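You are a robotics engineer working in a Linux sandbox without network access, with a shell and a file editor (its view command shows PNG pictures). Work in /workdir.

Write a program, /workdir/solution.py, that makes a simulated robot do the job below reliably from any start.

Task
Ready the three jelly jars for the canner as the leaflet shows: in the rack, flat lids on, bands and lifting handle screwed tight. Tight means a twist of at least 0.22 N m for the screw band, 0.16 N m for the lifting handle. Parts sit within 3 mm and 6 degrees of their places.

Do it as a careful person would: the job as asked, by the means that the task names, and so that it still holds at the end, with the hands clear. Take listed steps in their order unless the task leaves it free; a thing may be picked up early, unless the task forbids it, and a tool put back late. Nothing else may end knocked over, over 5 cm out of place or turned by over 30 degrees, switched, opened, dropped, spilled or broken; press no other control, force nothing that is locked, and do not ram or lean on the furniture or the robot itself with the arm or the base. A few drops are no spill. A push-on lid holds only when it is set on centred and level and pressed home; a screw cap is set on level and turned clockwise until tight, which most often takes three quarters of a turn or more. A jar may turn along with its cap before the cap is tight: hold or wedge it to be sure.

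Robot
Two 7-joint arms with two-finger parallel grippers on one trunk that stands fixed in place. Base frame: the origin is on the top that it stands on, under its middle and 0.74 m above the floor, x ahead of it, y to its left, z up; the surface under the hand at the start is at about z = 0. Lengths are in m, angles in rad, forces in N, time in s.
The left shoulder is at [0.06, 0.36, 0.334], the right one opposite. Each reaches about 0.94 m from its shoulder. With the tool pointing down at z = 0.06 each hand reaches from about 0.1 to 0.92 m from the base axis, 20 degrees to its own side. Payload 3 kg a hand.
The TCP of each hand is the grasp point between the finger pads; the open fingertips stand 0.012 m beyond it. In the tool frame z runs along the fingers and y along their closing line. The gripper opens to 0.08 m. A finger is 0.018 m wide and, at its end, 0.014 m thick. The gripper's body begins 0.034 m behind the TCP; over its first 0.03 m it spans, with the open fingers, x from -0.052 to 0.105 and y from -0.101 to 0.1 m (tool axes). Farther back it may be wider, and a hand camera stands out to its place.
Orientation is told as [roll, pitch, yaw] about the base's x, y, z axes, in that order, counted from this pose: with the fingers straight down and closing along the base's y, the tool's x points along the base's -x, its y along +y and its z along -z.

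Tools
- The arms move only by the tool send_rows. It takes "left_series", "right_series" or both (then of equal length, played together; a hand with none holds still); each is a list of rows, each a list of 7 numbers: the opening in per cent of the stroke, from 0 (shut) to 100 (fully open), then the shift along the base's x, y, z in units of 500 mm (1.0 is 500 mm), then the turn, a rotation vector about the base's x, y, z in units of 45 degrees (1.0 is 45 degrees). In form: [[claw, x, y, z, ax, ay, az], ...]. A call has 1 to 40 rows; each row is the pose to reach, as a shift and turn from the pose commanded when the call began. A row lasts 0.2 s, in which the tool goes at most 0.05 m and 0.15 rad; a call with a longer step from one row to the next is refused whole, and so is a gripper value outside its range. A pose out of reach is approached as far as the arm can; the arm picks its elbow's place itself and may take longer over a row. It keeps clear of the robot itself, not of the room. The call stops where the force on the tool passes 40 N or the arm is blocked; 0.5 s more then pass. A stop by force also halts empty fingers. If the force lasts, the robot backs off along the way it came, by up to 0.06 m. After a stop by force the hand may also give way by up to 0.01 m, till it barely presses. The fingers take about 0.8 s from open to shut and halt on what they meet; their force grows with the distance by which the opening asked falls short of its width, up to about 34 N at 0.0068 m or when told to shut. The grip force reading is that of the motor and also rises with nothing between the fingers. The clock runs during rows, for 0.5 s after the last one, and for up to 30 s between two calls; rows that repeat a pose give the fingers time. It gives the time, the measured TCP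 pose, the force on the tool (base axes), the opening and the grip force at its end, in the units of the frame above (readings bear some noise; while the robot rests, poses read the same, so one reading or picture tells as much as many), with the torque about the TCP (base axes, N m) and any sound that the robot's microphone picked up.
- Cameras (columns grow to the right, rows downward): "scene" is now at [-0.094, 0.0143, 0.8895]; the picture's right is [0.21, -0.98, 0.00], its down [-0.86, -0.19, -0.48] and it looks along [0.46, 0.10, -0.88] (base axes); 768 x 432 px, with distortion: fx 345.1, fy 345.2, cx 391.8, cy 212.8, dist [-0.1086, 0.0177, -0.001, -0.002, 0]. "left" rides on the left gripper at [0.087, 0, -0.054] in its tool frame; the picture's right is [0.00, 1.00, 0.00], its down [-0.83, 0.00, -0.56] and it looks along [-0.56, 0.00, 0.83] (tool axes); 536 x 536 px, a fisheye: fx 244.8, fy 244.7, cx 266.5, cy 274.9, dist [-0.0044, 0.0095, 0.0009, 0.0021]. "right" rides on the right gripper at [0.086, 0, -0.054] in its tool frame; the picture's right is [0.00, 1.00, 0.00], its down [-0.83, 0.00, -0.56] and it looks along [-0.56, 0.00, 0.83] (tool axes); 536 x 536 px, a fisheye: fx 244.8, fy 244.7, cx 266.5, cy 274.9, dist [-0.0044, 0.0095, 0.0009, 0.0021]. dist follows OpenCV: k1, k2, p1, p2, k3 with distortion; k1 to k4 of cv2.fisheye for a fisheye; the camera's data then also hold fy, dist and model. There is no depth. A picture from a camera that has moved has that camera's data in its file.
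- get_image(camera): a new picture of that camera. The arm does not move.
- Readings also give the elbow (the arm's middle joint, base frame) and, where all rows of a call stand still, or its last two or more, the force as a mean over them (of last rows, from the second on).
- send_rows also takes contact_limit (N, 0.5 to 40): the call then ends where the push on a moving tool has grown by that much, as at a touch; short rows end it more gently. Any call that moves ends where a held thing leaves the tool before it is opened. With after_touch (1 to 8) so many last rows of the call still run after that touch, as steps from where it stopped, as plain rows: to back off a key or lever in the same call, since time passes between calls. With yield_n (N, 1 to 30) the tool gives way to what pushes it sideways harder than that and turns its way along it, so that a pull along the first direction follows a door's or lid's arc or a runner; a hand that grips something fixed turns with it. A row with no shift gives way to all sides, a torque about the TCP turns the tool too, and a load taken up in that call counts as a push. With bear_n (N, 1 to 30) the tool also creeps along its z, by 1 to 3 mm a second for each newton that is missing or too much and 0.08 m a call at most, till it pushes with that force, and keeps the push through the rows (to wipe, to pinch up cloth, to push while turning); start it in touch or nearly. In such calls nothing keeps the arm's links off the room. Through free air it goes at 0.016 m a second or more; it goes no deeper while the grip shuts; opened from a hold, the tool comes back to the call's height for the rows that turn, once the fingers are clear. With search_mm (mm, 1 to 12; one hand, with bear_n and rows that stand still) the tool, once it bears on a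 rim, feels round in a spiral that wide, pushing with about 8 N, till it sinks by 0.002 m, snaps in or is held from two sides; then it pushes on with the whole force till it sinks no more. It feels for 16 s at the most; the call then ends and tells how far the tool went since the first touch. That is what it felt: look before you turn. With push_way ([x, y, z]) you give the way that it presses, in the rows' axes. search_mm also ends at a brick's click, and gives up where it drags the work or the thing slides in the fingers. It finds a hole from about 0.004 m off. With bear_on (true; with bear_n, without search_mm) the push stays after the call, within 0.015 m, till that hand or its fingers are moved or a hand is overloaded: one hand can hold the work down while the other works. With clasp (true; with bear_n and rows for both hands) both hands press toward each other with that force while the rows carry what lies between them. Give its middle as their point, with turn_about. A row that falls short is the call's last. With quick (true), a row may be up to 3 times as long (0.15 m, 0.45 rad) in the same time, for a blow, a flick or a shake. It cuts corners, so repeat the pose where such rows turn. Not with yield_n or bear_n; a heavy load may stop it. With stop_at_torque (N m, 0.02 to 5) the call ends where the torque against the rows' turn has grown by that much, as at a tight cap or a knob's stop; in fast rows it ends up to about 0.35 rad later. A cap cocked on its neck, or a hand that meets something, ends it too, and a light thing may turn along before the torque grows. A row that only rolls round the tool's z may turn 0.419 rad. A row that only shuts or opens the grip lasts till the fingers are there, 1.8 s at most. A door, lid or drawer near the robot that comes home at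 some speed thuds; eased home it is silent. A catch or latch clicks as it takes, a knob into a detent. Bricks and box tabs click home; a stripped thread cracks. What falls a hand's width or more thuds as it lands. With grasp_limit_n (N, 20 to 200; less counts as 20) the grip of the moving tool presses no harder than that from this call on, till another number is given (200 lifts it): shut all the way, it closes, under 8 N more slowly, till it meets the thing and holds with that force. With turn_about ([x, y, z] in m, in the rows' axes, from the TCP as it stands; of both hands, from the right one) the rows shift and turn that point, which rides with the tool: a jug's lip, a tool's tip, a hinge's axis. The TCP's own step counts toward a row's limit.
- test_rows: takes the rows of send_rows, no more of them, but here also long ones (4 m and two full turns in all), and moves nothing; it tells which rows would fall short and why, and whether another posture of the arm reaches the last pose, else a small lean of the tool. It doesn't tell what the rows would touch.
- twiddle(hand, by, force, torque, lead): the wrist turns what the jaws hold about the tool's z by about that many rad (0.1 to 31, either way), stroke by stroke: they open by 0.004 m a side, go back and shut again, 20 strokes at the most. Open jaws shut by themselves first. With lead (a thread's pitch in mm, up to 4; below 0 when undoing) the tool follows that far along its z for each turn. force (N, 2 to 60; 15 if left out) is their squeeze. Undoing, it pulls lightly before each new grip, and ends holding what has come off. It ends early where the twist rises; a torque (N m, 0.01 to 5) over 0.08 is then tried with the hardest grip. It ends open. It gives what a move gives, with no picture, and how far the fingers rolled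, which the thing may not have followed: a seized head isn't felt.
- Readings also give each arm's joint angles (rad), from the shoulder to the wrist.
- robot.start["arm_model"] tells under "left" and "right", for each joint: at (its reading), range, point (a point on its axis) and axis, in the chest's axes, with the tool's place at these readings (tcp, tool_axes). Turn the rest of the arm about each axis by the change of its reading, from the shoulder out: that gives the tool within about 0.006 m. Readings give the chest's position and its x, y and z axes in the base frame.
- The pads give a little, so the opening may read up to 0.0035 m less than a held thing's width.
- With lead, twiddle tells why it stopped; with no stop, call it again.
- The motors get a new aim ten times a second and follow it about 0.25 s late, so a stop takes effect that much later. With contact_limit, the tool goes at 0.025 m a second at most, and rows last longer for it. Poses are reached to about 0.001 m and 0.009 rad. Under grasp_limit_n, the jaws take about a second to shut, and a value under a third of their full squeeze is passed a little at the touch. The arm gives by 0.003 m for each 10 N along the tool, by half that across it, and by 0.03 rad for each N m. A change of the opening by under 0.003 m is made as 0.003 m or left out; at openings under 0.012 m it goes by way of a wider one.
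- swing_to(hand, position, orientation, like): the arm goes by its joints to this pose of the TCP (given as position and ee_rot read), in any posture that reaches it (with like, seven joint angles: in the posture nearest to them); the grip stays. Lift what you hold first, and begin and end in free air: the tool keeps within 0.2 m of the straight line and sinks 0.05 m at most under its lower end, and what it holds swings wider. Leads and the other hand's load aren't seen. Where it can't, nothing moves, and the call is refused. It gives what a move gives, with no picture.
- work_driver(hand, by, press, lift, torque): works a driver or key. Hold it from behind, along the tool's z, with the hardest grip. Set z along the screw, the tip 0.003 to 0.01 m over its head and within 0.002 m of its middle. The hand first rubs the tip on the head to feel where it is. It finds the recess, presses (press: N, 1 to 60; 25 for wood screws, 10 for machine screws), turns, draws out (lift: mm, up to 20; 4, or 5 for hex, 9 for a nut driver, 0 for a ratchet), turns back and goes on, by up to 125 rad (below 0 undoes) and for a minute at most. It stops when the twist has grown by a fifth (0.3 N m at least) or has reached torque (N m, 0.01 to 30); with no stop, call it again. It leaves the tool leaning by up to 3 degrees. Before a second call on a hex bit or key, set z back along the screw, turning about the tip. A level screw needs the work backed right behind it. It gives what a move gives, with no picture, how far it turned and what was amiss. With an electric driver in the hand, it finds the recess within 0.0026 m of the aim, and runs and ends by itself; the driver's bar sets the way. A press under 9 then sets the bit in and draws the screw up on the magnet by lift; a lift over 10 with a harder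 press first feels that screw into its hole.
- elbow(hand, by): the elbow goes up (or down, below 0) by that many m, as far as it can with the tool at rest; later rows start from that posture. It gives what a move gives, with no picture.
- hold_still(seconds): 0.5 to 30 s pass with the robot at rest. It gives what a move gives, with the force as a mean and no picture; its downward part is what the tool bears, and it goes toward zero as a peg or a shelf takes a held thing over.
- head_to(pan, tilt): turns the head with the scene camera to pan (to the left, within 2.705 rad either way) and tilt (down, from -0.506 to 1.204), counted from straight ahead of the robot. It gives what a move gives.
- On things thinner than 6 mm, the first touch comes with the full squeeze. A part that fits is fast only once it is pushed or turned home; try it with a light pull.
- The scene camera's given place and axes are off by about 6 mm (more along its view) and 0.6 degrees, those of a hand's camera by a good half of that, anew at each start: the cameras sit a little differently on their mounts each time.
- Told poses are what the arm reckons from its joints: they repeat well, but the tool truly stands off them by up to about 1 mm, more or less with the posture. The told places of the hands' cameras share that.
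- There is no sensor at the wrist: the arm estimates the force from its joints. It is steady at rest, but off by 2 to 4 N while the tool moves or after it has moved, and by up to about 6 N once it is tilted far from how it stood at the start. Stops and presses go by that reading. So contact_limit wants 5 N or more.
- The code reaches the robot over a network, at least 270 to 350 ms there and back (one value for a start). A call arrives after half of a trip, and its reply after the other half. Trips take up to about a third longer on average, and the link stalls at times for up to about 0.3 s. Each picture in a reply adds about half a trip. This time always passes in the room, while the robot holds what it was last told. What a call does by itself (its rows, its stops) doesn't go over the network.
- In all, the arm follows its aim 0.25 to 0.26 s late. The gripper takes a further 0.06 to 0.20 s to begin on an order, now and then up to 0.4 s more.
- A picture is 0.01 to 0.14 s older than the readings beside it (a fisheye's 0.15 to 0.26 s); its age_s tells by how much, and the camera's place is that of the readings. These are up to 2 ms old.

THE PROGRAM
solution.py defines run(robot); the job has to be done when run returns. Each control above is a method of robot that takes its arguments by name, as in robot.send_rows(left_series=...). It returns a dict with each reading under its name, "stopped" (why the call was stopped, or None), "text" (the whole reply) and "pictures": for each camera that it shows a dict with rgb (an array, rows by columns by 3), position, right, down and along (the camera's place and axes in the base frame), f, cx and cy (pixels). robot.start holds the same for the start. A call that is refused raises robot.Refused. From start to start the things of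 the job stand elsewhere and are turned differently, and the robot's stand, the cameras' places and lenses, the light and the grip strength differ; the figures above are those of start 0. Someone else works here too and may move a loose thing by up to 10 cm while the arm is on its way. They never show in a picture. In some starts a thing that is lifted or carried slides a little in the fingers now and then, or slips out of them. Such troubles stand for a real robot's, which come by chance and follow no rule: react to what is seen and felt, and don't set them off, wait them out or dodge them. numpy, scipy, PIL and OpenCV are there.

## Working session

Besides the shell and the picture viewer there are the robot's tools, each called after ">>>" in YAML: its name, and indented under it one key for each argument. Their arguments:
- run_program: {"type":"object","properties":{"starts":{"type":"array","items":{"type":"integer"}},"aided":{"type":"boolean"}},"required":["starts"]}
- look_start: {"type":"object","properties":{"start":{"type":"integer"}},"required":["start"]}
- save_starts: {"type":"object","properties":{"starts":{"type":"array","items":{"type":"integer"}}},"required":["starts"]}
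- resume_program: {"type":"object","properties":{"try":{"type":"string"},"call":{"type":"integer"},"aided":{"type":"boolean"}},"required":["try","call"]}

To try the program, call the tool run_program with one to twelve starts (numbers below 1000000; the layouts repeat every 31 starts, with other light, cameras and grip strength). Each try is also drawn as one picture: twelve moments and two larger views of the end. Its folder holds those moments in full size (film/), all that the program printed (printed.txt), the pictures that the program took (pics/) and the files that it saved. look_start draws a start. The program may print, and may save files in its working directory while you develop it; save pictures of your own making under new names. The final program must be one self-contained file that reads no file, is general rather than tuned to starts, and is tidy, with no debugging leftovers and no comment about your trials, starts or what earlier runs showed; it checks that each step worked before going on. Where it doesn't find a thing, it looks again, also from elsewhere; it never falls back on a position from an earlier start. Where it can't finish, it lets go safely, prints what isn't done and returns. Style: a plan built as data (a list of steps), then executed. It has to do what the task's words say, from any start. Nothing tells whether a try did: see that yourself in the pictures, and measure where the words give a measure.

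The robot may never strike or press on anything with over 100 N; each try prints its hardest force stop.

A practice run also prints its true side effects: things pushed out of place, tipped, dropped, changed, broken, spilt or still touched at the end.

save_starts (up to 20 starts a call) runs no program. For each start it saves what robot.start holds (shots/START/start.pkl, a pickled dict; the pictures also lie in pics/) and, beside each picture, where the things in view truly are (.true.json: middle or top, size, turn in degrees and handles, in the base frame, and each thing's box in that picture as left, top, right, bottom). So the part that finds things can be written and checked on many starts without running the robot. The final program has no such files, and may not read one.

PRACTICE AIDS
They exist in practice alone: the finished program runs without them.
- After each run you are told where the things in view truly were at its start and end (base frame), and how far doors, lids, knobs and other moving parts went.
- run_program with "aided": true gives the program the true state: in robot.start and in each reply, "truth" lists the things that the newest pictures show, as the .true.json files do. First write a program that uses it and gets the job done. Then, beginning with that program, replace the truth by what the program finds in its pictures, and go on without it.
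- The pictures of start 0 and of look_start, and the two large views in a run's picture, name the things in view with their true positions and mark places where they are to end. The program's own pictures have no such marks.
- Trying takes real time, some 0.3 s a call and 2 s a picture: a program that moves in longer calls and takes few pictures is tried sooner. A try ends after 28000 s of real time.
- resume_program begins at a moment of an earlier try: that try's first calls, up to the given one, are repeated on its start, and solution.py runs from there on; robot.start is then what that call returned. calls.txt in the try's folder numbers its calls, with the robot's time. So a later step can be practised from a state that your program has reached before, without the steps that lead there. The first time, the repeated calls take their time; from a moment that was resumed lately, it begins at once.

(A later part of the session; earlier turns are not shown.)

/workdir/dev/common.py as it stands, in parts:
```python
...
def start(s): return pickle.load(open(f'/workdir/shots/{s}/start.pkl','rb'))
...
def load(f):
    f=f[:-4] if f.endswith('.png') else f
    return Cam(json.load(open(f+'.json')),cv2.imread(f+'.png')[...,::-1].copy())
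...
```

>>> run_program:
  starts: [121,122,123,124,125,126,127,128,129,130]

```text
start 121: the program ran to its end; ended at 775 s after 389 calls; force stops 0; side effects: none; picture: runs/034_start121/film.png
truly, at the start (base frame, m): canning rack middle [0.352, -0.01, 0.013], turned -90.0 degrees; currant jelly jar middle [0.231, 0.177, 0.043], turned 142.0 degrees; flat lid middle [0.279, -0.198, 0.029], turned -92.0 degrees; currant jelly jar middle [0.328, 0.206, 0.043], turned -88.0 degrees; flat lid middle [0.367, -0.201, 0.029], turned -92.0 degrees; currant jelly jar middle [0.413, 0.21, 0.043], turned -88.0 degrees; flat lid middle [0.455, -0.205, 0.029], turned -92.0 degrees; lifting handle middle [0.418, 0.292, 0.012], turned 83.0 degrees; screw band middle [0.244, -0.275, 0.02], turned 117.0 degrees; screw band middle [0.364, -0.287, 0.02], turned -92.0 degrees; screw band middle [0.469, -0.341, 0.016], turned 75.0 degrees; canning leaflet middle [0.625, 0.006, 0.133], turned -90.0 degrees; yellow t-shirt middle [0.537, -0.485, 0.006], its own corners (two of the hem, then the upper outer ends) [[0.371, -0.609, 0.002], [0.703, -0.609, 0.002], [0.605, -0.506, 0.005], [0.468, -0.501, 0.005]], the middle of its top edge [0.537, -0.585, 0.006], 51% lying open; lid board middle [0.365, -0.244, 0.014], turned -92.0 degrees; jar board middle [0.361, 0.208, 0.02], turned -88.0 degrees
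truly, at the end (base frame, m): canning rack middle [0.358, -0.014, 0.013], turned -92.0 degrees; currant jelly jar middle [0.333, 0.033, 0.034], turned 91.0 degrees; flat lid middle [0.333, 0.033, 0.065], turned -80.0 degrees; currant jelly jar middle [0.41, -0.015, 0.034], turned -142.0 degrees; flat lid middle [0.41, -0.015, 0.065], turned -89.0 degrees; currant jelly jar middle [0.332, -0.058, 0.034], turned -142.0 degrees; flat lid middle [0.332, -0.057, 0.065], turned -116.0 degrees; lifting handle middle [0.358, -0.014, 0.072], turned -87.0 degrees; screw band middle [0.333, 0.033, 0.062], turned 27.0 degrees; screw band middle [0.41, -0.015, 0.062], turned 157.0 degrees; screw band middle [0.332, -0.058, 0.062], turned 56.0 degrees; yellow t-shirt middle [0.537, -0.485, 0.006], its own corners (two of the hem, then the upper outer ends) [[0.371, -0.609, 0.002], [0.703, -0.609, 0.002], [0.605, -0.506, 0.005], [0.468, -0.501, 0.005]], the middle of its top edge [0.537, -0.585, 0.006], 51% lying open; jar board middle [0.361, 0.208, 0.02], turned -88.0 degrees
The jars are ready for the canner.

start 122: the program ran to its end; ended at 784 s after 400 calls; force stops 0; side effects: none; picture: runs/034_start122/film.png
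truly, at the start (base frame, m): canning rack middle [0.352, -0.11, 0.013], turned -90.0 degrees; currant jelly jar middle [0.206, 0.16, 0.031], turned 58.0 degrees; flat lid middle [0.293, -0.315, 0.029], turned -89.0 degrees; currant jelly jar middle [0.299, 0.077, 0.043], turned 70.0 degrees; flat lid middle [0.381, -0.313, 0.029], turned -89.0 degrees; currant jelly jar middle [0.414, 0.082, 0.043], turned -90.0 degrees; flat lid middle [0.469, -0.31, 0.029], turned -89.0 degrees; lifting handle middle [0.492, 0.082, 0.072], turned -90.0 degrees; screw band middle [0.273, -0.426, 0.02], turned -178.0 degrees; screw band middle [0.384, -0.399, 0.02], turned -89.0 degrees; screw band middle [0.479, -0.404, 0.02], turned 172.0 degrees; canning leaflet middle [0.632, -0.11, 0.133], turned -90.0 degrees; lid board middle [0.382, -0.356, 0.014], turned -89.0 degrees; jar board middle [0.362, 0.082, 0.02], turned -90.0 degrees; yellow t-shirt middle [0.537, -0.585, 0.006], its own corners (two of the hem, then the upper outer ends) [[0.371, -0.709, 0.002], [0.703, -0.709, 0.002], [0.605, -0.606, 0.005], [0.468, -0.601, 0.005]], the middle of its top edge [0.537, -0.685, 0.006], 51% lying open
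truly, at the end (base frame, m): canning rack middle [0.36, -0.116, 0.013], turned -88.0 degrees; currant jelly jar middle [0.335, -0.162, 0.034], turned -18.0 degrees; flat lid middle [0.331, -0.072, 0.065], turned 163.0 degrees; currant jelly jar middle [0.411, -0.114, 0.034], turned 3.0 degrees; flat lid middle [0.412, -0.115, 0.065], turned -126.0 degrees; currant jelly jar middle [0.332, -0.072, 0.034], turned 85.0 degrees; flat lid middle [0.335, -0.162, 0.065], turned -119.0 degrees; lifting handle middle [0.36, -0.116, 0.072], turned -43.0 degrees; screw band middle [0.335, -0.162, 0.062], turned 38.0 degrees; screw band middle [0.411, -0.114, 0.062], turned -166.0 degrees; screw band middle [0.332, -0.072, 0.062], turned 143.0 degrees; yellow t-shirt middle [0.537, -0.585, 0.006], its own corners (two of the hem, then the upper outer ends) [[0.371, -0.709, 0.002], [0.703, -0.709, 0.002], [0.605, -0.606, 0.005], [0.468, -0.601, 0.005]], the middle of its top edge [0.537, -0.685, 0.006], 51% lying open; jar board middle [0.362, 0.082, 0.02], turned -90.0 degrees; lid board middle [0.387, -0.354, 0.014], turned -89.0 degrees
The jars are ready for the canner.

start 123: the program ran to its end; ended at 1070 s after 516 calls; force stops 0; side effects: none; picture: runs/034_start123/film.png
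truly, at the start (base frame, m): canning rack middle [0.352, -0.11, 0.013], turned -90.0 degrees; currant jelly jar middle [0.223, 0.109, 0.043], turned -33.0 degrees; flat lid middle [0.275, -0.312, 0.029], turned -90.0 degrees; currant jelly jar middle [0.329, 0.09, 0.043], turned -90.0 degrees; flat lid middle [0.363, -0.312, 0.029], turned -90.0 degrees; currant jelly jar middle [0.414, 0.09, 0.043], turned -90.0 degrees; flat lid middle [0.451, -0.311, 0.029], turned -90.0 degrees; lifting handle middle [0.495, 0.041, 0.02], turned -136.0 degrees; screw band middle [0.248, -0.436, 0.016], turned -92.0 degrees; screw band middle [0.359, -0.433, 0.02], turned 70.0 degrees; screw band middle [0.476, -0.438, 0.016], turned 23.0 degrees; canning leaflet middle [0.639, -0.119, 0.133], turned -92.0 degrees; jar board middle [0.362, 0.09, 0.02], turned -90.0 degrees; yellow t-shirt middle [0.537, -0.585, 0.006], its own corners (two of the hem, then the upper outer ends) [[0.371, -0.709, 0.002], [0.703, -0.709, 0.002], [0.605, -0.606, 0.005], [0.468, -0.601, 0.005]], the middle of its top edge [0.537, -0.685, 0.006], 51% lying open; lid board middle [0.363, -0.355, 0.014], turned -90.0 degrees
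truly, at the end (base frame, m): canning rack middle [0.357, -0.114, 0.013], turned -92.0 degrees; currant jelly jar middle [0.33, -0.158, 0.034], turned -38.0 degrees; flat lid middle [0.333, -0.069, 0.065], turned 109.0 degrees; currant jelly jar middle [0.409, -0.117, 0.034], turned 173.0 degrees; flat lid middle [0.409, -0.117, 0.065], turned -128.0 degrees; currant jelly jar middle [0.332, -0.069, 0.034], turned -162.0 degrees; flat lid middle [0.33, -0.158, 0.065], turned -127.0 degrees; lifting handle middle [0.357, -0.114, 0.072], turned -32.0 degrees; screw band middle [0.33, -0.158, 0.062], turned -105.0 degrees; screw band middle [0.409, -0.117, 0.062], turned -27.0 degrees; screw band middle [0.332, -0.069, 0.062], turned -28.0 degrees; yellow t-shirt middle [0.537, -0.585, 0.006], its own corners (two of the hem, then the upper outer ends) [[0.371, -0.709, 0.002], [0.703, -0.709, 0.002], [0.605, -0.606, 0.005], [0.468, -0.601, 0.005]], the middle of its top edge [0.537, -0.685, 0.006], 51% lying open; jar board middle [0.362, 0.09, 0.02], turned -90.0 degrees; lid board middle [0.363, -0.355, 0.014], turned -90.0 degrees
Trying again: the right arm has no clear way
Trying again: the right arm has no clear way
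Trying again: the left arm has no clear way
The jars are ready for the canner.

start 124: the program ran to its end; ended at 926 s after 459 calls; force stops 4, the hardest at 40 N; side effects: none; picture: runs/034_start124/film.png
truly, at the start (base frame, m): canning rack middle [0.352, 0.09, 0.013], turned -90.0 degrees; currant jelly jar middle [0.192, 0.352, 0.031], turned -110.0 degrees; flat lid middle [0.26, -0.117, 0.029], turned -89.0 degrees; currant jelly jar middle [0.323, 0.295, 0.043], turned -170.0 degrees; flat lid middle [0.348, -0.116, 0.029], turned -89.0 degrees; currant jelly jar middle [0.419, 0.275, 0.043], turned -93.0 degrees; flat lid middle [0.436, -0.114, 0.029], turned -89.0 degrees; lifting handle middle [0.497, 0.271, 0.072], turned -93.0 degrees; screw band middle [0.224, -0.202, 0.02], turned -104.0 degrees; screw band middle [0.321, -0.21, 0.02], turned 9.0 degrees; screw band middle [0.473, -0.187, 0.02], turned 169.0 degrees; canning leaflet middle [0.638, 0.119, 0.133], turned -91.0 degrees; yellow t-shirt middle [0.537, -0.385, 0.006], its own corners (two of the hem, then the upper outer ends) [[0.371, -0.509, 0.002], [0.703, -0.509, 0.002], [0.605, -0.406, 0.005], [0.468, -0.401, 0.005]], the middle of its top edge [0.537, -0.485, 0.006], 51% lying open; lid board middle [0.349, -0.159, 0.014], turned -89.0 degrees; jar board middle [0.367, 0.278, 0.02], turned -93.0 degrees
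truly, at the end (base frame, m): canning rack middle [0.362, 0.085, 0.013], turned -96.0 degrees; currant jelly jar middle [0.332, 0.043, 0.034], turned -91.0 degrees; flat lid middle [0.332, 0.043, 0.065], turned -144.0 degrees; currant jelly jar middle [0.341, 0.132, 0.034], turned 140.0 degrees; flat lid middle [0.414, 0.079, 0.065], turned -121.0 degrees; currant jelly jar middle [0.414, 0.079, 0.034], turned 173.0 degrees; flat lid middle [0.342, 0.132, 0.065], turned -95.0 degrees; lifting handle middle [0.362, 0.085, 0.072], turned 110.0 degrees; screw band middle [0.332, 0.043, 0.062], turned 57.0 degrees; screw band middle [0.414, 0.079, 0.062], turned -123.0 degrees; screw band middle [0.341, 0.132, 0.062], turned 79.0 degrees; yellow t-shirt middle [0.537, -0.385, 0.006], its own corners (two of the hem, then the upper outer ends) [[0.371, -0.509, 0.002], [0.703, -0.509, 0.002], [0.605, -0.406, 0.005], [0.468, -0.401, 0.005]], the middle of its top edge [0.537, -0.485, 0.006], 51% lying open; jar board middle [0.367, 0.278, 0.02], turned -93.0 degrees
Trying again: there is no room to grasp a jar
The jars are ready for the canner.

start 125: the program ran to its end; ended at 987 s after 481 calls; force stops 0; side effects: none; picture: runs/034_start125/film.png
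truly, at the start (base frame, m): canning rack middle [0.352, -0.11, 0.013], turned -90.0 degrees; currant jelly jar middle [0.261, 0.164, 0.031], turned -151.0 degrees; flat lid middle [0.287, -0.287, 0.029], turned -100.0 degrees; currant jelly jar middle [0.273, 0.046, 0.043], turned 49.0 degrees; flat lid middle [0.374, -0.303, 0.029], turned -100.0 degrees; currant jelly jar middle [0.424, 0.204, 0.027], turned -1.0 degrees; flat lid middle [0.46, -0.319, 0.029], turned -100.0 degrees; lifting handle middle [0.524, 0.063, 0.013], turned 170.0 degrees; screw band middle [0.25, -0.405, 0.02], turned -100.0 degrees; screw band middle [0.344, -0.418, 0.02], turned -105.0 degrees; screw band middle [0.445, -0.404, 0.02], turned -100.0 degrees; lid board middle [0.366, -0.346, 0.014], turned -100.0 degrees; canning leaflet middle [0.636, -0.11, 0.133], turned -89.0 degrees; yellow t-shirt middle [0.537, -0.585, 0.006], its own corners (two of the hem, then the upper outer ends) [[0.371, -0.709, 0.002], [0.703, -0.709, 0.002], [0.605, -0.606, 0.005], [0.468, -0.601, 0.005]], the middle of its top edge [0.537, -0.685, 0.006], 51% lying open; jar board middle [0.363, 0.085, 0.02], turned -89.0 degrees
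truly, at the end (base frame, m): canning rack middle [0.358, -0.12, 0.013], turned -92.0 degrees; currant jelly jar middle [0.334, -0.075, 0.034], turned 133.0 degrees; flat lid middle [0.411, -0.122, 0.065], turned -99.0 degrees; currant jelly jar middle [0.411, -0.122, 0.034], turned -39.0 degrees; flat lid middle [0.334, -0.076, 0.065], turned -127.0 degrees; currant jelly jar middle [0.332, -0.165, 0.034], turned -107.0 degrees; flat lid middle [0.332, -0.165, 0.065], turned -152.0 degrees; lifting handle middle [0.358, -0.12, 0.072], turned 97.0 degrees; screw band middle [0.332, -0.165, 0.062], turned -161.0 degrees; screw band middle [0.411, -0.122, 0.062], turned 45.0 degrees; screw band middle [0.334, -0.075, 0.062], turned 144.0 degrees; yellow t-shirt middle [0.537, -0.585, 0.006], its own corners (two of the hem, then the upper outer ends) [[0.371, -0.709, 0.002], [0.703, -0.709, 0.002], [0.605, -0.606, 0.005], [0.468, -0.601, 0.005]], the middle of its top edge [0.537, -0.685, 0.006], 51% lying open; jar board middle [0.363, 0.085, 0.02], turned -89.0 degrees; lid board middle [0.366, -0.346, 0.014], turned -100.0 degrees
The jars are ready for the canner.

start 126: the program ran to its end; ended at 908 s after 449 calls; force stops 1, the hardest at 40 N; side effects: none; picture: runs/034_start126/film.png
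truly, at the start (base frame, m): canning rack middle [0.352, 0.19, 0.013], turned -90.0 degrees; currant jelly jar middle [0.231, 0.475, 0.031], turned 44.0 degrees; flat lid middle [0.268, 0.008, 0.029], turned -97.0 degrees; currant jelly jar middle [0.426, 0.286, 0.027], turned -171.0 degrees; flat lid middle [0.355, -0.002, 0.029], turned -97.0 degrees; currant jelly jar middle [0.415, 0.436, 0.043], turned 30.0 degrees; flat lid middle [0.442, -0.013, 0.029], turned -97.0 degrees; lifting handle middle [0.317, 0.417, 0.024], turned -115.0 degrees; screw band middle [0.257, -0.122, 0.019], turned 130.0 degrees; screw band middle [0.345, -0.088, 0.02], turned -97.0 degrees; screw band middle [0.432, -0.098, 0.02], turned -97.0 degrees; canning leaflet middle [0.629, 0.187, 0.133], turned -91.0 degrees; yellow t-shirt middle [0.537, -0.285, 0.006], its own corners (two of the hem, then the upper outer ends) [[0.371, -0.409, 0.002], [0.703, -0.409, 0.002], [0.605, -0.306, 0.005], [0.468, -0.301, 0.005]], the middle of its top edge [0.537, -0.385, 0.006], 51% lying open; lid board middle [0.35, -0.045, 0.014], turned -97.0 degrees; jar board middle [0.361, 0.395, 0.02], turned -85.0 degrees
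truly, at the end (base frame, m): canning rack middle [0.356, 0.204, 0.013], turned -91.0 degrees; currant jelly jar middle [0.331, 0.25, 0.034], turned 35.0 degrees; flat lid middle [0.331, 0.25, 0.065], turned -121.0 degrees; currant jelly jar middle [0.33, 0.16, 0.034], turned -21.0 degrees; flat lid middle [0.408, 0.204, 0.065], turned -97.0 degrees; currant jelly jar middle [0.408, 0.203, 0.034], turned -30.0 degrees; flat lid middle [0.33, 0.16, 0.065], turned -111.0 degrees; lifting handle middle [0.356, 0.204, 0.072], turned -59.0 degrees; screw band middle [0.33, 0.16, 0.062], turned -100.0 degrees; screw band middle [0.408, 0.203, 0.062], turned 163.0 degrees; screw band middle [0.331, 0.25, 0.062], turned -177.0 degrees; jar board middle [0.361, 0.395, 0.02], turned -85.0 degrees; yellow t-shirt middle [0.537, -0.285, 0.006], its own corners (two of the hem, then the upper outer ends) [[0.371, -0.409, 0.002], [0.703, -0.409, 0.002], [0.605, -0.306, 0.005], [0.468, -0.301, 0.005]], the middle of its top edge [0.537, -0.385, 0.006], 51% lying open
The jars are ready for the canner.

start 127: the program ran to its end; ended at 967 s after 485 calls; force stops 0; side effects: none; picture: runs/034_start127/film.png
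truly, at the start (base frame, m): canning rack middle [0.352, 0.19, 0.013], turned -90.0 degrees; currant jelly jar middle [0.232, 0.498, 0.027], turned 6.0 degrees; flat lid middle [0.263, 0.014, 0.029], turned -88.0 degrees; currant jelly jar middle [0.327, 0.463, 0.037], turned -110.0 degrees; flat lid middle [0.351, 0.017, 0.029], turned -88.0 degrees; currant jelly jar middle [0.421, 0.321, 0.038], turned -40.0 degrees; flat lid middle [0.438, 0.02, 0.029], turned -88.0 degrees; lifting handle middle [0.397, 0.431, 0.021], turned 32.0 degrees; screw band middle [0.265, -0.072, 0.02], turned -88.0 degrees; screw band middle [0.361, -0.088, 0.02], turned -76.0 degrees; screw band middle [0.47, -0.068, 0.02], turned 48.0 degrees; canning leaflet middle [0.625, 0.249, 0.133], turned -90.0 degrees; yellow t-shirt middle [0.537, -0.285, 0.006], its own corners (two of the hem, then the upper outer ends) [[0.371, -0.409, 0.002], [0.703, -0.409, 0.002], [0.605, -0.306, 0.005], [0.468, -0.301, 0.005]], the middle of its top edge [0.537, -0.385, 0.006], 51% lying open; jar board middle [0.362, 0.39, 0.02], turned -90.0 degrees; lid board middle [0.352, -0.026, 0.014], turned -88.0 degrees
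truly, at the end (base frame, m): canning rack middle [0.358, 0.2, 0.013], turned -92.0 degrees; currant jelly jar middle [0.33, 0.156, 0.034], turned 49.0 degrees; flat lid middle [0.33, 0.156, 0.065], turned -126.0 degrees; currant jelly jar middle [0.334, 0.246, 0.034], turned 160.0 degrees; flat lid middle [0.411, 0.198, 0.065], turned -92.0 degrees; currant jelly jar middle [0.411, 0.198, 0.034], turned -47.0 degrees; flat lid middle [0.333, 0.246, 0.065], turned -107.0 degrees; lifting handle middle [0.358, 0.2, 0.072], turned -78.0 degrees; screw band middle [0.411, 0.198, 0.062], turned -176.0 degrees; screw band middle [0.334, 0.246, 0.062], turned -179.0 degrees; screw band middle [0.33, 0.156, 0.062], turned -118.0 degrees; jar board middle [0.362, 0.39, 0.02], turned -90.0 degrees; yellow t-shirt middle [0.537, -0.285, 0.006], its own corners (two of the hem, then the upper outer ends) [[0.371, -0.409, 0.002], [0.703, -0.409, 0.002], [0.605, -0.306, 0.005], [0.468, -0.301, 0.005]], the middle of its top edge [0.537, -0.385, 0.006], 51% lying open; canning leaflet middle [0.625, 0.249, 0.133], turned -90.0 degrees
Trying again: the band is no longer between the fingers
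Trying again: the handle is no longer between the fingers
The jars are ready for the canner.

start 128: the program crashed; ended at 4 s after 2 calls; force stops 1, the hardest at 40 N; side effects: none; picture: runs/034_start128/film.png
truly, at the start (base frame, m): canning rack middle [0.352, 0.19, 0.013], turned -90.0 degrees; currant jelly jar middle [0.217, 0.473, 0.031], turned -115.0 degrees; flat lid middle [0.253, 0.013, 0.029], turned -86.0 degrees; currant jelly jar middle [0.325, 0.509, 0.027], turned 14.0 degrees; flat lid middle [0.341, 0.019, 0.029], turned -86.0 degrees; currant jelly jar middle [0.417, 0.502, 0.026], turned -170.0 degrees; flat lid middle [0.429, 0.025, 0.029], turned -86.0 degrees; lifting handle middle [0.51, 0.444, 0.019], turned -60.0 degrees; screw band middle [0.262, -0.119, 0.018], turned -180.0 degrees; screw band middle [0.347, -0.067, 0.02], turned -86.0 degrees; screw band middle [0.476, -0.089, 0.016], turned 75.0 degrees; yellow t-shirt middle [0.537, -0.285, 0.006], its own corners (two of the hem, then the upper outer ends) [[0.371, -0.409, 0.002], [0.703, -0.409, 0.002], [0.605, -0.306, 0.005], [0.468, -0.301, 0.005]], the middle of its top edge [0.537, -0.385, 0.006], 51% lying open; canning leaflet middle [0.641, 0.18, 0.133], turned -90.0 degrees; jar board middle [0.362, 0.39, 0.02], turned -90.0 degrees; lid board middle [0.344, -0.024, 0.014], turned -86.0 degrees
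truly, at the end (base frame, m): canning rack middle [0.352, 0.19, 0.013], turned -90.0 degrees; currant jelly jar middle [0.217, 0.473, 0.031], turned -115.0 degrees; flat lid middle [0.253, 0.013, 0.029], turned -86.0 degrees; currant jelly jar middle [0.325, 0.509, 0.027], turned 14.0 degrees; flat lid middle [0.341, 0.019, 0.029], turned -86.0 degrees; currant jelly jar middle [0.417, 0.502, 0.026], turned -170.0 degrees; flat lid middle [0.429, 0.025, 0.029], turned -86.0 degrees; lifting handle middle [0.51, 0.444, 0.019], turned -60.0 degrees; screw band middle [0.262, -0.119, 0.018], turned -180.0 degrees; screw band middle [0.347, -0.067, 0.02], turned -86.0 degrees; screw band middle [0.476, -0.089, 0.016], turned 75.0 degrees; canning leaflet middle [0.641, 0.18, 0.133], turned -90.0 degrees; yellow t-shirt middle [0.537, -0.285, 0.006], its own corners (two of the hem, then the upper outer ends) [[0.371, -0.409, 0.002], [0.703, -0.409, 0.002], [0.605, -0.306, 0.005], [0.468, -0.301, 0.005]], the middle of its top edge [0.537, -0.385, 0.006], 51% lying open; jar board middle [0.362, 0.39, 0.02], turned -90.0 degrees
Traceback (most recent call last):
  File "solution.py", line 2320, in run
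    undone = Job(robot).carry_out(PLAN)
  File "solution.py", line 2281, in carry_out
    hand.rise(max(0.37 - hand.pose[2, 3], 0.0))
    ~~~~~~~~~^^^^^^^^^^^^^^^^^^^^^^^^^^^^^^^^^^
  File "solution.py", line 1608, in rise
    self.withdraw(goal)
    ~~~~~~~~~~~~~^^^^^^
  File "solution.py", line 1579, in withdraw
    self.glide(pose, 0.025, 0.02)
    ~~~~~~~~~~^^^^^^^^^^^^^^^^^^^
  File "solution.py", line 1565, in glide
    self.expect(pose, tolerance)
    ~~~~~~~~~~~^^^^^^^^^^^^^^^^^
  File "solution.py", line 1541, in expect
    raise Trouble(f"the {self.side} hand did not get where it was sent ({self.stopped or 'it fell short'})")
<run_path>.Trouble: the right hand did not get where it was sent (stopped in row 6 (right hand): the force on the tool passed its limit at 40 N (the readings are from after the stop); the commanded pose is now the measured one)

start 129: the program ran to its end; ended at 941 s after 473 calls; force stops 0; side effects: none; picture: runs/034_start129/film.png
truly, at the start (base frame, m): canning rack middle [0.352, -0.06, 0.013], turned -90.0 degrees; currant jelly jar middle [0.233, 0.154, 0.043], turned -123.0 degrees; flat lid middle [0.261, -0.238, 0.029], turned -89.0 degrees; currant jelly jar middle [0.329, 0.14, 0.043], turned -90.0 degrees; flat lid middle [0.349, -0.236, 0.029], turned -89.0 degrees; currant jelly jar middle [0.445, 0.252, 0.027], turned -174.0 degrees; flat lid middle [0.437, -0.234, 0.029], turned -89.0 degrees; lifting handle middle [0.454, 0.071, 0.019], turned -146.0 degrees; screw band middle [0.213, -0.332, 0.017], turned 30.0 degrees; screw band middle [0.351, -0.322, 0.02], turned -89.0 degrees; screw band middle [0.424, -0.332, 0.02], turned 180.0 degrees; canning leaflet middle [0.64,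 -0.137, 0.133], turned -90.0 degrees; yellow t-shirt middle [0.537, -0.535, 0.006], its own corners (two of the hem, then the upper outer ends) [[0.371, -0.659, 0.002], [0.703, -0.659, 0.002], [0.605, -0.556, 0.005], [0.468, -0.551, 0.005]], the middle of its top edge [0.537, -0.635, 0.006], 51% lying open; lid board middle [0.35, -0.279, 0.014], turned -89.0 degrees
truly, at the end (base frame, m): canning rack middle [0.357, -0.067, 0.013], turned -90.0 degrees; currant jelly jar middle [0.332, -0.022, 0.034], turned 178.0 degrees; flat lid middle [0.33, -0.111, 0.065], turned -88.0 degrees; currant jelly jar middle [0.409, -0.067, 0.034], turned -160.0 degrees; flat lid middle [0.409, -0.068, 0.065], turned -99.0 degrees; currant jelly jar middle [0.33, -0.111, 0.034], turned 103.0 degrees; flat lid middle [0.332, -0.022, 0.065], turned -118.0 degrees; lifting handle middle [0.357, -0.067, 0.072], turned -60.0 degrees; screw band middle [0.33, -0.111, 0.062], turned -77.0 degrees; screw band middle [0.409, -0.067, 0.062], turned -168.0 degrees; screw band middle [0.332, -0.022, 0.062], turned 37.0 degrees; yellow t-shirt middle [0.537, -0.535, 0.006], its own corners (two of the hem, then the upper outer ends) [[0.371, -0.659, 0.002], [0.703, -0.659, 0.002], [0.605, -0.556, 0.005], [0.468, -0.551, 0.005]], the middle of its top edge [0.537, -0.635, 0.006], 51% lying open; jar board middle [0.362, 0.14, 0.02], turned -90.0 degrees; lid board middle [0.35, -0.279, 0.014], turned -89.0 degrees
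Trying again: the fingers did not close on the band
The jars are ready for the canner.

start 130: the program ran to its end; ended at 964 s after 482 calls; force stops 0; side effects: none; picture: runs/034_start130/film.png
truly, at the start (base frame, m): canning rack middle [0.352, 0.19, 0.013], turned -90.0 degrees; currant jelly jar middle [0.215, 0.465, 0.031], turned -151.0 degrees; flat lid middle [0.265, -0.008, 0.029], turned -92.0 degrees; currant jelly jar middle [0.329, 0.411, 0.043], turned 38.0 degrees; flat lid middle [0.353, -0.011, 0.029], turned -92.0 degrees; currant jelly jar middle [0.465, 0.336, 0.038], turned -151.0 degrees; flat lid middle [0.441, -0.014, 0.029], turned -92.0 degrees; lifting handle middle [0.499, 0.515, 0.012], turned 93.0 degrees; screw band middle [0.24, -0.14, 0.016], turned 56.0 degrees; screw band middle [0.35, -0.097, 0.02], turned -92.0 degrees; screw band middle [0.481, -0.139, 0.015], turned 148.0 degrees; yellow t-shirt middle [0.537, -0.285, 0.006], its own corners (two of the hem, then the upper outer ends) [[0.371, -0.409, 0.002], [0.703, -0.409, 0.002], [0.605, -0.306, 0.005], [0.468, -0.301, 0.005]], the middle of its top edge [0.537, -0.385, 0.006], 51% lying open; canning leaflet middle [0.632, 0.19, 0.133], turned -90.0 degrees; lid board middle [0.352, -0.054, 0.014], turned -92.0 degrees; jar board middle [0.358, 0.396, 0.02], turned -85.0 degrees
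truly, at the end (base frame, m): canning rack middle [0.359, 0.206, 0.013], turned -92.0 degrees; currant jelly jar middle [0.332, 0.162, 0.034], turned 58.0 degrees; flat lid middle [0.336, 0.252, 0.065], turned -172.0 degrees; currant jelly jar middle [0.411, 0.204, 0.034], turned -175.0 degrees; flat lid middle [0.412, 0.204, 0.065], turned -111.0 degrees; currant jelly jar middle [0.336, 0.252, 0.034], turned -162.0 degrees; flat lid middle [0.332, 0.162, 0.065], turned -122.0 degrees; lifting handle middle [0.359, 0.206, 0.072], turned -5.0 degrees; screw band middle [0.332, 0.162, 0.062], turned 179.0 degrees; screw band middle [0.411, 0.204, 0.062], turned 166.0 degrees; screw band middle [0.336, 0.252, 0.062], turned 67.0 degrees; jar board middle [0.358, 0.396, 0.02], turned -85.0 degrees; yellow t-shirt middle [0.537, -0.285, 0.006], its own corners (two of the hem, then the upper outer ends) [[0.371, -0.409, 0.002], [0.703, -0.409, 0.002], [0.605, -0.306, 0.005], [0.468, -0.301, 0.005]], the middle of its top edge [0.537, -0.385, 0.006], 51% lying open
The jars are ready for the canner.
```

```bash
cd /workdir; ls runs/034_start128 runs/034_start128/*/; cat runs/034_start128/calls.txt | cut -c1-600; for s in 124 126; do grep -n -i -E "force|stop" runs/034_start$s/calls.txt | cut -c1-200 | grep -v "stop_at_torque\|torque" | head -20; done; head -20 runs/034_start124/calls.txt | cut -c1-250
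```

```text
runs/034_start128:
calls.txt
film
film.png
pics
printed.txt
solution.py

runs/034_start128/film/:
00_0s.png
01_0s.png
02_0s.png
03_0s.png
04_0s.png
05_0s.png
06_4s.png
07_4s.png
08_4s.png
09_4s.png
10_4s.png
11_4s.png

runs/034_start128/pics/:
000_left.json
000_left.png
000_right.json
000_right.png
000_scene.json
000_scene.png
1 1.4 s send_rows
2 3.5 s send_rows
1 1.9 s send_rows
2 4.0 s send_rows
3 6.1 s swing_to
4 6.4 s get_image
5 8.4 s swing_to
6 10.5 s swing_to
7 10.8 s get_image
8 13.0 s swing_to
9 13.3 s get_image
10 15.3 s swing_to
11 15.6 s get_image
12 17.9 s swing_to
13 18.2 s get_image
14 21.4 s swing_to
15 21.8 s get_image
16 26.4 s swing_to
17 26.7 s get_image
18 28.7 s swing_to
19 29.0 s get_image
20 31.8 s swing_to
```

View /workdir/runs/034_start128/film.png

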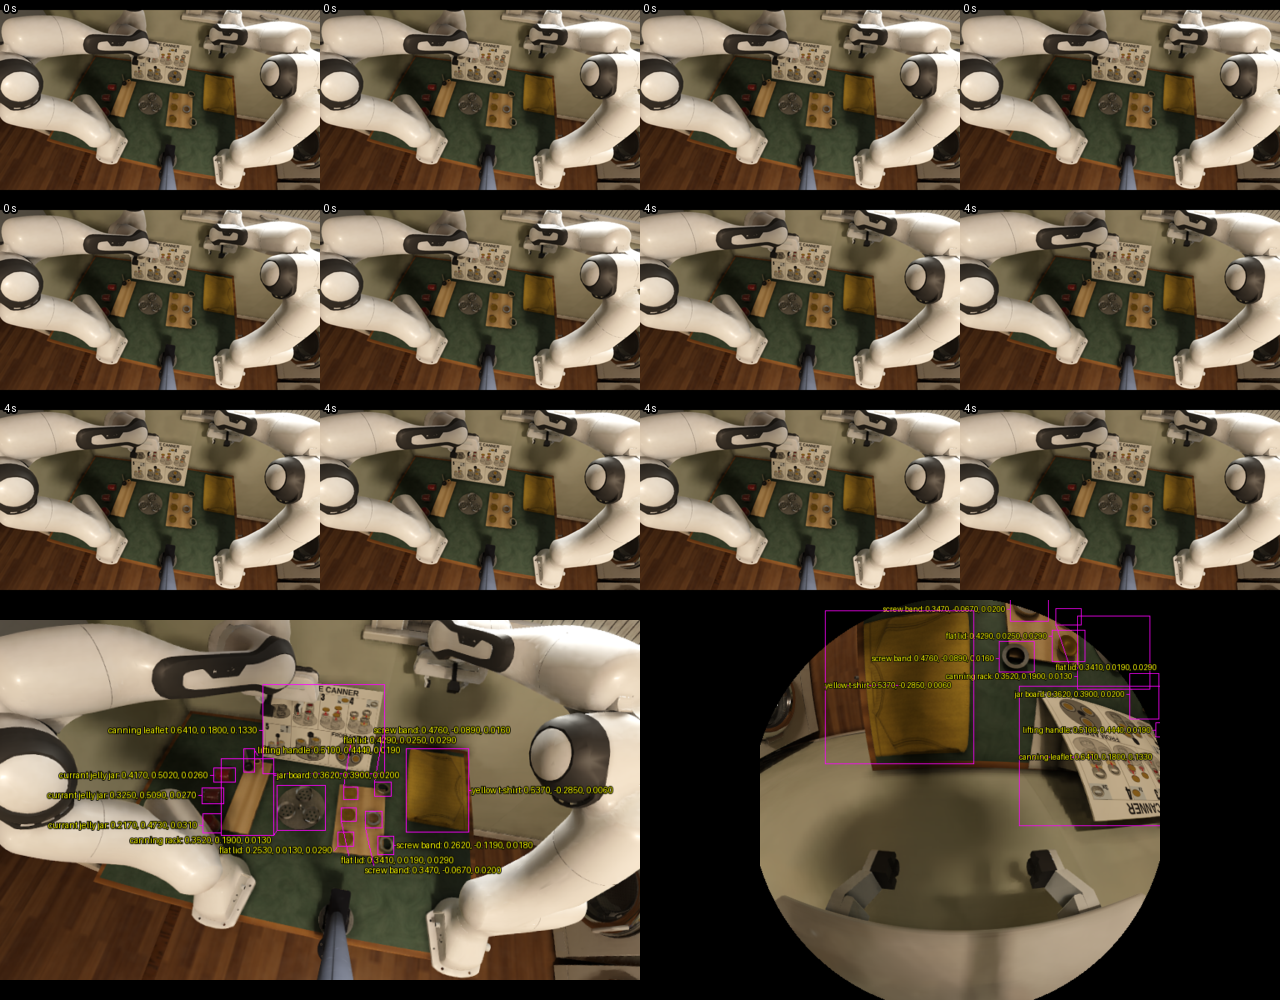

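>>> save_starts:
  starts: [128]

```text
shots/128: start.pkl, pics/000_scene.true.json, pics/000_right.true.json, pics/000_left.true.json
```

```bash
cd /workdir; python3 - <<'EOF'
import pickle,glob,numpy as np,json
for f in sorted(glob.glob('shots/*/start.pkl'),key=lambda f:int(f.split('/')[1])):
    s=pickle.load(open(f,'rb'))
    print(f.split('/')[1],s['left_position'],s['left_ee_rot'],s['right_position'],s['right_ee_rot'])
s=pickle.load(open('shots/128/start.pkl','rb')); print(s['text'][:1500])
EOF
for d in runs/0[23]*_start*; do python3 - "$d" <<'EOF'
import json,sys,os
d=sys.argv[1]
try:
    a=json.load(open(d+'/pics/000_right.json')); b=json.load(open(d+'/pics/000_left.json'))
    print(d, int(d.split('start')[1])%31,[round(x,3) for x in b['position']],[round(x,3) for x in a['position']],[round(x,2) for x in a['along']])
except Exception as e: pass
EOF
done | sort -k2 -n | awk '{print}' | cut -c1-140
```

```text
0 [0.5529, 0.1133, 0.3212] [0.0, -0.002, 0.0] [0.5731, -0.3602, 0.2406] [0.0, 0.0, 0.0]
1 [0.6167, -0.0505, 0.2815] [0.0, 0.002, 0.0] [0.3955, -0.4913, 0.2654] [-0.003, 0.0, 0.002]
2 [0.4599, 0.2896, 0.3257] [0.0, 0.0, 0.0] [0.5806, -0.1917, 0.2765] [0.0, -0.002, 0.0]
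3 [0.5499, 0.3174, 0.2855] [0.0, 0.0, 0.0] [0.4847, -0.1807, 0.3129] [0.0, 0.0, -0.001]
4 [0.5842, 0.2809, 0.3175] [0.0, 0.002, 0.0] [0.5614, -0.1625, 0.3276] [0.0, -0.002, 0.0]
5 [0.6152, -0.1061, 0.2494] [0.0, 0.0, -0.002] [0.3291, -0.5058, 0.2878] [0.0, 0.0, 0.0]
6 [0.637, 0.2442, 0.3435] [0.0, 0.0, 0.0] [0.5251, -0.198, 0.3429] [0.0, -0.002, 0.0]
7 [0.5506, -0.1016, 0.2851] [0.0, 0.0, 0.0] [0.3781, -0.5549, 0.2508] [0.0, 0.0, 0.002]
8 [0.5267, 0.2593, 0.2908] [0.0, 0.0, 0.0] [0.5855, -0.2459, 0.2357] [0.0, 0.0, 0.0]
9 [0.5409, -0.0202, 0.2432] [0.0, 0.0, 0.0] [0.4206, -0.4761, 0.3345] [0.0, 0.0, 0.0]
10 [0.5668, 0.3571, 0.2873] [0.0, 0.0, 0.0] [0.5712, -0.1801, 0.2405] [0.0, 0.0, 0.0]
11 [0.6179, -0.0255, 0.3443] [0.002, 0.0, 0.002] [0.4187, -0.5252, 0.2561] [-0.002, 0.0, 0.0]
12 [0.5559, -0.0623, 0.3226] [0.0, 0.0, 0.0] [0.4221, -0.5224, 0.2468] [0.0, 0.0, 0.0]
13 [0.6552, -0.0796, 0.2559] [0.0, 0.0, 0.0] [0.4489, -0.4997, 0.3103] [0.002, 0.002, -0.002]
14 [0.5156, 0.2435, 0.3109] [0.0, 0.0, 0.0] [0.5909, -0.1375, 0.2437] [0.0, 0.0, 0.0]
15 [0.601, -0.0624, 0.2919] [0.0, 0.0, 0.0] [0.3675, -0.4599, 0.2437] [-0.002, 0.004, 0.0]
16 [0.6158, -0.0735, 0.2758] [0.0, 0.002, 0.0] [0.4346, -0.5433, 0.2897] [0.0, 0.0, 0.0]
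17 [0.5771, 0.2795, 0.2939] [0.002, -0.002, -0.001] [0.6257, -0.233, 0.2696] [0.0, 0.0, 0.0]
18 [0.5639, -0.0375, 0.3401] [0.0, 0.0, 0.0] [0.3812, -0.4224, 0.2668] [0.0, -0.002, 0.0]
19 [0.5154, 0.2666, 0.2883] [0.0, -0.002, 0.0] [0.6304, -0.1711, 0.3217] [0.0, 0.0, 0.0]
20 [0.5092, 0.2612, 0.329] [0.0, 0.0, 0.002] [0.4966, -0.1859, 0.2437] [0.0, 0.0, 0.0]
21 [0.5683, -0.1025, 0.3047] [0.0, 0.0, 0.0] [0.3543, -0.4252, 0.2752] [0.0, -0.002, 0.002]
22 [0.5695, -0.1141, 0.2384] [0.0, 0.0, 0.0] [0.4408, -0.4779, 0.345] [0.0, -0.002, 0.002]
23 [0.485, -0.0203, 0.2931] [0.0, 0.0, 0.002] [0.4554, -0.4939, 0.3154] [0.0, 0.0, 0.0]
24 [0.5721, -0.0891, 0.2917] [0.0, 0.0, 0.0] [0.4653, -0.512, 0.3447] [0.0, 0.0, 0.0]
25 [0.5262, 0.3294, 0.2914] [0.0, 0.0, 0.0] [0.6037, -0.1411, 0.3397] [-0.001, 0.0, 0.0]
26 [0.6304, -0.0099, 0.264] [0.0, -0.002, 0.0] [0.3873, -0.5373, 0.2931] [0.0, 0.0, 0.002]
27 [0.555, 0.2514, 0.3251] [0.0, 0.0, 0.0] [0.5935, -0.2046, 0.2408] [0.0, -0.002, 0.0]
28 [0.4849, 0.0004, 0.2943] [0.002, 0.0, 0.004] [0.4755, -0.5025, 0.3189] [0.0, 0.0, 0.0]
29 [0.6417, -0.0244, 0.3105] [-0.002, 0.0, 0.002] [0.4021, -0.5148, 0.3372] [0.0, 0.0, 0.0]
30 [0.4839, -0.0316, 0.3431] [0.0, 0.0, 0.0] [0.4632, -0.4865, 0.3019] [0.0, 0.0, 0.0]
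128 [0.4574, 0.2402, 0.3239] [0.0, 0.0, 0.0] [0.658, -0.2006, 0.2683] [0.0, 0.0, 0.0]
clock: 0.0
left_position: [0.4574, 0.2402, 0.3239]
left_ee_rot: [0.0, 0.0, 0.0]
left_force: [0.0, 0.0, 0.0]
left_ft_torque: [0.0, 0.0, 0.0]
left_grip_width: 0.08
left_grip_force: 0.1
left_joint angles: [0.764, -0.435, -0.443, 2.499, -0.209, 1.051, 0.464]
left_elbow: [0.037, 0.431, 0.6519]
right_position: [0.658, -0.2006, 0.2683]
right_ee_rot: [0.0, 0.0, 0.0]
right_force: [0.0, 0.0, 0.0]
right_ft_torque: [0.0, 0.0, 0.0]
right_grip_width: 0.08
right_grip_force: 0.1
right_joint angles: [0.185, 0.272, 0.082, 1.878, -0.026, 0.991, 0.278]
right_elbow: [0.22, -0.323, 0.616]
chest position: [-0.0, 0.0, 0.334]
chest axes: [[1.0, 0.0, 0.0], [0.0, 1.0, 0.0], [0.0, 0.0, 1.0]]
head pan, tilt: [0.188, 1.056]
runs/020_start0 0 [0.467, 0.112, 0.375] [0.485, -0.361, 0.294] [0.56, 0.0, -0.83]
runs/022_start0 0 [0.467, 0.112, 0.375] [0.485, -0.361, 0.294] [0.56, 0.0, -0.83]
runs/023_start0 0 [0.467, 0.112, 0.375] [0.485, -0.361, 0.294] [0.56, 0.0, -0.83]
runs/034_start124 0 [0.568, 0.089, 0.312] [0.487, -0.361, 0.311] [0.56, 0.0, -0.83]
runs/023_start1 1 [0.531, -0.051, 0.336] [0.309, -0.493, 0.319] [0.56, -0.0, -0.83]
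runs/034_start125 1 [0.475, -0.035, 0.375] [0.329, -0.44, 0.291] [0.56, 0.0, -0.83]
runs/029_start33 2 [0.55, 0.272, 0.316] [0.547, -0.177, 0.292] [0.56, -0.0, -0.83]
runs/030_start33 2 [0.55, 0.272, 0.316] [0.547, -0.177, 0.292] [0.56, -0.0, -0.83]
runs/034_start126 2 [0.536, 0.239, 0.312] [0.459, -0.251, 0.29] [0.56, -0.0, -0.83]
runs/029_start34 3 [0.515, 0.289, 0.298] [0.417, -0.162, 0.356] [0.56, 0.0, -0.83]
runs/034_start127 3 [0.483, 0.355, 0.3] [0.53, -0.151, 0.33] [0.56, 0.0, -0.83]
runs/023_start4 4 [0.498, 0.28, 0.372] [0.473, -0.163, 0.381] [0.56, 0.0, -0.83]
runs/026_start4 4 [0.498, 0.28, 0.372] [0.473, -0.163, 0.381] [0.56, 0.0, -0.83]
runs/027_start4 4 [0.498, 0.28, 0.372] [0.473, -0.163, 0.381] [0.56, 0.0, -0.83]
runs/029_start35 4 [0.441, 0.248, 0.326] [0.487, -0.132, 0.394] [0.56, 0.0, -0.83]
runs/030_start35 4 [0.441, 0.248, 0.326] [0.487, -0.132, 0.394] [0.56, 0.0, -0.83]
runs/034_start128 4 [0.371, 0.239, 0.378] [0.57, -0.201, 0.321] [0.56, -0.0, -0.83]
runs/029_start36 5 [0.499, -0.056, 0.349] [0.353, -0.514, 0.399] [0.56, -0.0, -0.83]
runs/030_start36 5 [0.499, -0.056, 0.349] [0.353, -0.514, 0.399] [0.56, -0.0, -0.83]
runs/034_start129 5 [0.489, -0.102, 0.382] [0.348, -0.525, 0.385] [0.56, 0.0, -0.83]
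runs/020_start6 6 [0.551, 0.243, 0.398] [0.438, -0.2, 0.396] [0.56, -0.0, -0.83]
runs/031_start68 6 [0.462, 0.312, 0.304] [0.558, -0.24, 0.366] [0.56, -0.0, -0.83]
runs/032_start68 6 [0.462, 0.312, 0.304] [0.558, -0.24, 0.366] [0.56, -0.0, -0.83]
runs/033_start68 6 [0.462, 0.312, 0.304] [0.558, -0.24, 0.366] [0.56, -0.0, -0.83]
runs/034_start130 6 [0.398, 0.21, 0.362] [0.382, -0.224, 0.295] [0.56, -0.0, -0.83]
runs/029_start38 7 [0.471, -0.062, 0.397] [0.335, -0.525, 0.3] [0.56, -0.0, -0.83]
runs/030_start38 7 [0.471, -0.062, 0.397] [0.335, -0.525, 0.3] [0.56, -0.0, -0.83]
runs/031_start70 8 [0.423, 0.313, 0.366] [0.42, -0.238, 0.33] [0.56, -0.0, -0.83]
runs/033_start70 8 [0.423, 0.313, 0.366] [0.42, -0.238, 0.33] [0.56, -0.0, -0.83]
runs/023_start9 9 [0.455, -0.021, 0.298] [0.333, -0.477, 0.388] [0.56, -0.0, -0.83]
runs/029_start40 9 [0.46, -0.056, 0.363] [0.277, -0.495, 0.392] [0.56, 0.0, -0.83]
runs/029_start41 10 [0.414, 0.271, 0.346] [0.552, -0.271, 0.298] [0.56, 0.0, -0.83]
runs/030_start41 10 [0.414, 0.271, 0.346] [0.552, -0.271, 0.298] [0.56, 0.0, -0.83]
runs/031_start73 11 [0.467, -0.077, 0.346] [0.334, -0.461, 0.309] [0.56, -0.0, -0.83]
runs/032_start73 11 [0.467, -0.077, 0.346] [0.334, -0.461, 0.309] [0.56, -0.0, -0.83]
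runs/031_start74 12 [0.434, -0.028, 0.319] [0.266, -0.401, 0.348] [0.56, 0.0, -0.83]
runs/033_start74 12 [0.434, -0.028, 0.319] [0.266, -0.401, 0.348] [0.56, 0.0, -0.83]
runs/031_start75 13 [0.51, -0.042, 0.37] [0.337, -0.529, 0.398] [0.56, -0.0, -0.83]
runs/029_start45 14 [0.519, 0.317, 0.394] [0.509, -0.163, 0.372] [0.56, 0.0, -0.83]
runs/030_start45 14 [0.519, 0.317, 0.394] [0.509, -0.163, 0.372] [0.56, 0.0, -0.83]
runs/020_start15 15 [0.515, -0.061, 0.347] [0.283, -0.46, 0.297] [0.56, -0.0, -0.83]
runs/031_start77 15 [0.47, -0.003, 0.393] [0.324, -0.484, 0.304] [0.56, 0.0, -0.83]
runs/031_start78 16 [0.48, -0.058, 0.399] [0.294, -0.424, 0.296] [0.56, 0.0, -0.83]
runs/031_start79 17 [0.421, 0.221, 0.34] [0.556, -0.25, 0.359] [0.56, -0.0, -0.83]
runs/023_start18 18 [0.476, -0.037, 0.394] [0.295, -0.422, 0.32] [0.56, -0.0, -0.83]
runs/029_start49 18 [0.399, -0.029, 0.354] [0.292, -0.411, 0.302] [0.56, 0.0, -0.83]
runs/030_start49 18 [0.399, -0.029, 0.354] [0.292, -0.411, 0.302] [0.56, 0.0, -0.83]
runs/031_start81 19 [0.408, 0.307, 0.379] [0.429, -0.227, 0.343] [0.56, 0.0, -0.83]
runs/032_start81 19 [0.408, 0.307, 0.379] [0.429, -0.227, 0.343] [0.56, 0.0, -0.83]
runs/033_start112 19 [0.467, 0.23, 0.317] [0.524, -0.228, 0.333] [0.56, 0.0, -0.83]
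runs/031_start82 20 [0.432, 0.264, 0.397] [0.453, -0.248, 0.353] [0.56, 0.0, -0.83]
runs/033_start83 21 [0.562, -0.083, 0.304] [0.273, -0.41, 0.336] [0.56, -0.0, -0.83]
runs/033_start84 22 [0.47, -0.069, 0.398] [0.301, -0.551, 0.323] [0.56, -0.01, -0.83]
runs/033_start85 23 [0.486, -0.094, 0.399] [0.355, -0.506, 0.301] [0.56, -0.0, -0.83]
runs/020_start24 24 [0.484, -0.09, 0.346] [0.378, -0.511, 0.398] [0.56, 0.0, -0.83]
runs/023_start24 24 [0.484, -0.09, 0.346] [0.378, -0.511, 0.398] [0.56, 0.0, -0.83]
runs/033_start87 25 [0.402, 0.232, 0.34] [0.562, -0.236, 0.311] [0.56, -0.0, -0.83]
runs/033_start88 26 [0.564, -0.014, 0.338] [0.349, -0.51, 0.382] [0.56, -0.0, -0.83]
runs/033_start89 27 [0.417, 0.243, 0.3] [0.515, -0.228, 0.3] [0.56, -0.0, -0.83]
runs/034_start121 28 [0.484, -0.008, 0.331] [0.285, -0.449, 0.374] [0.56, 0.0, -0.83]
runs/029_start60 29 [0.523, -0.057, 0.344] [0.343, -0.529, 0.398] [0.56, 0.0, -0.83]
runs/030_start60 29 [0.523, -0.057, 0.344] [0.343, -0.529, 0.398] [0.56, 0.0, -0.83]
runs/034_start122 29 [0.466, -0.086, 0.337] [0.281, -0.464, 0.385] [0.56, 0.0, -0.83]
runs/034_start123 30 [0.476, -0.005, 0.304] [0.317, -0.53, 0.396] [0.56, -0.0, -0.83]
```

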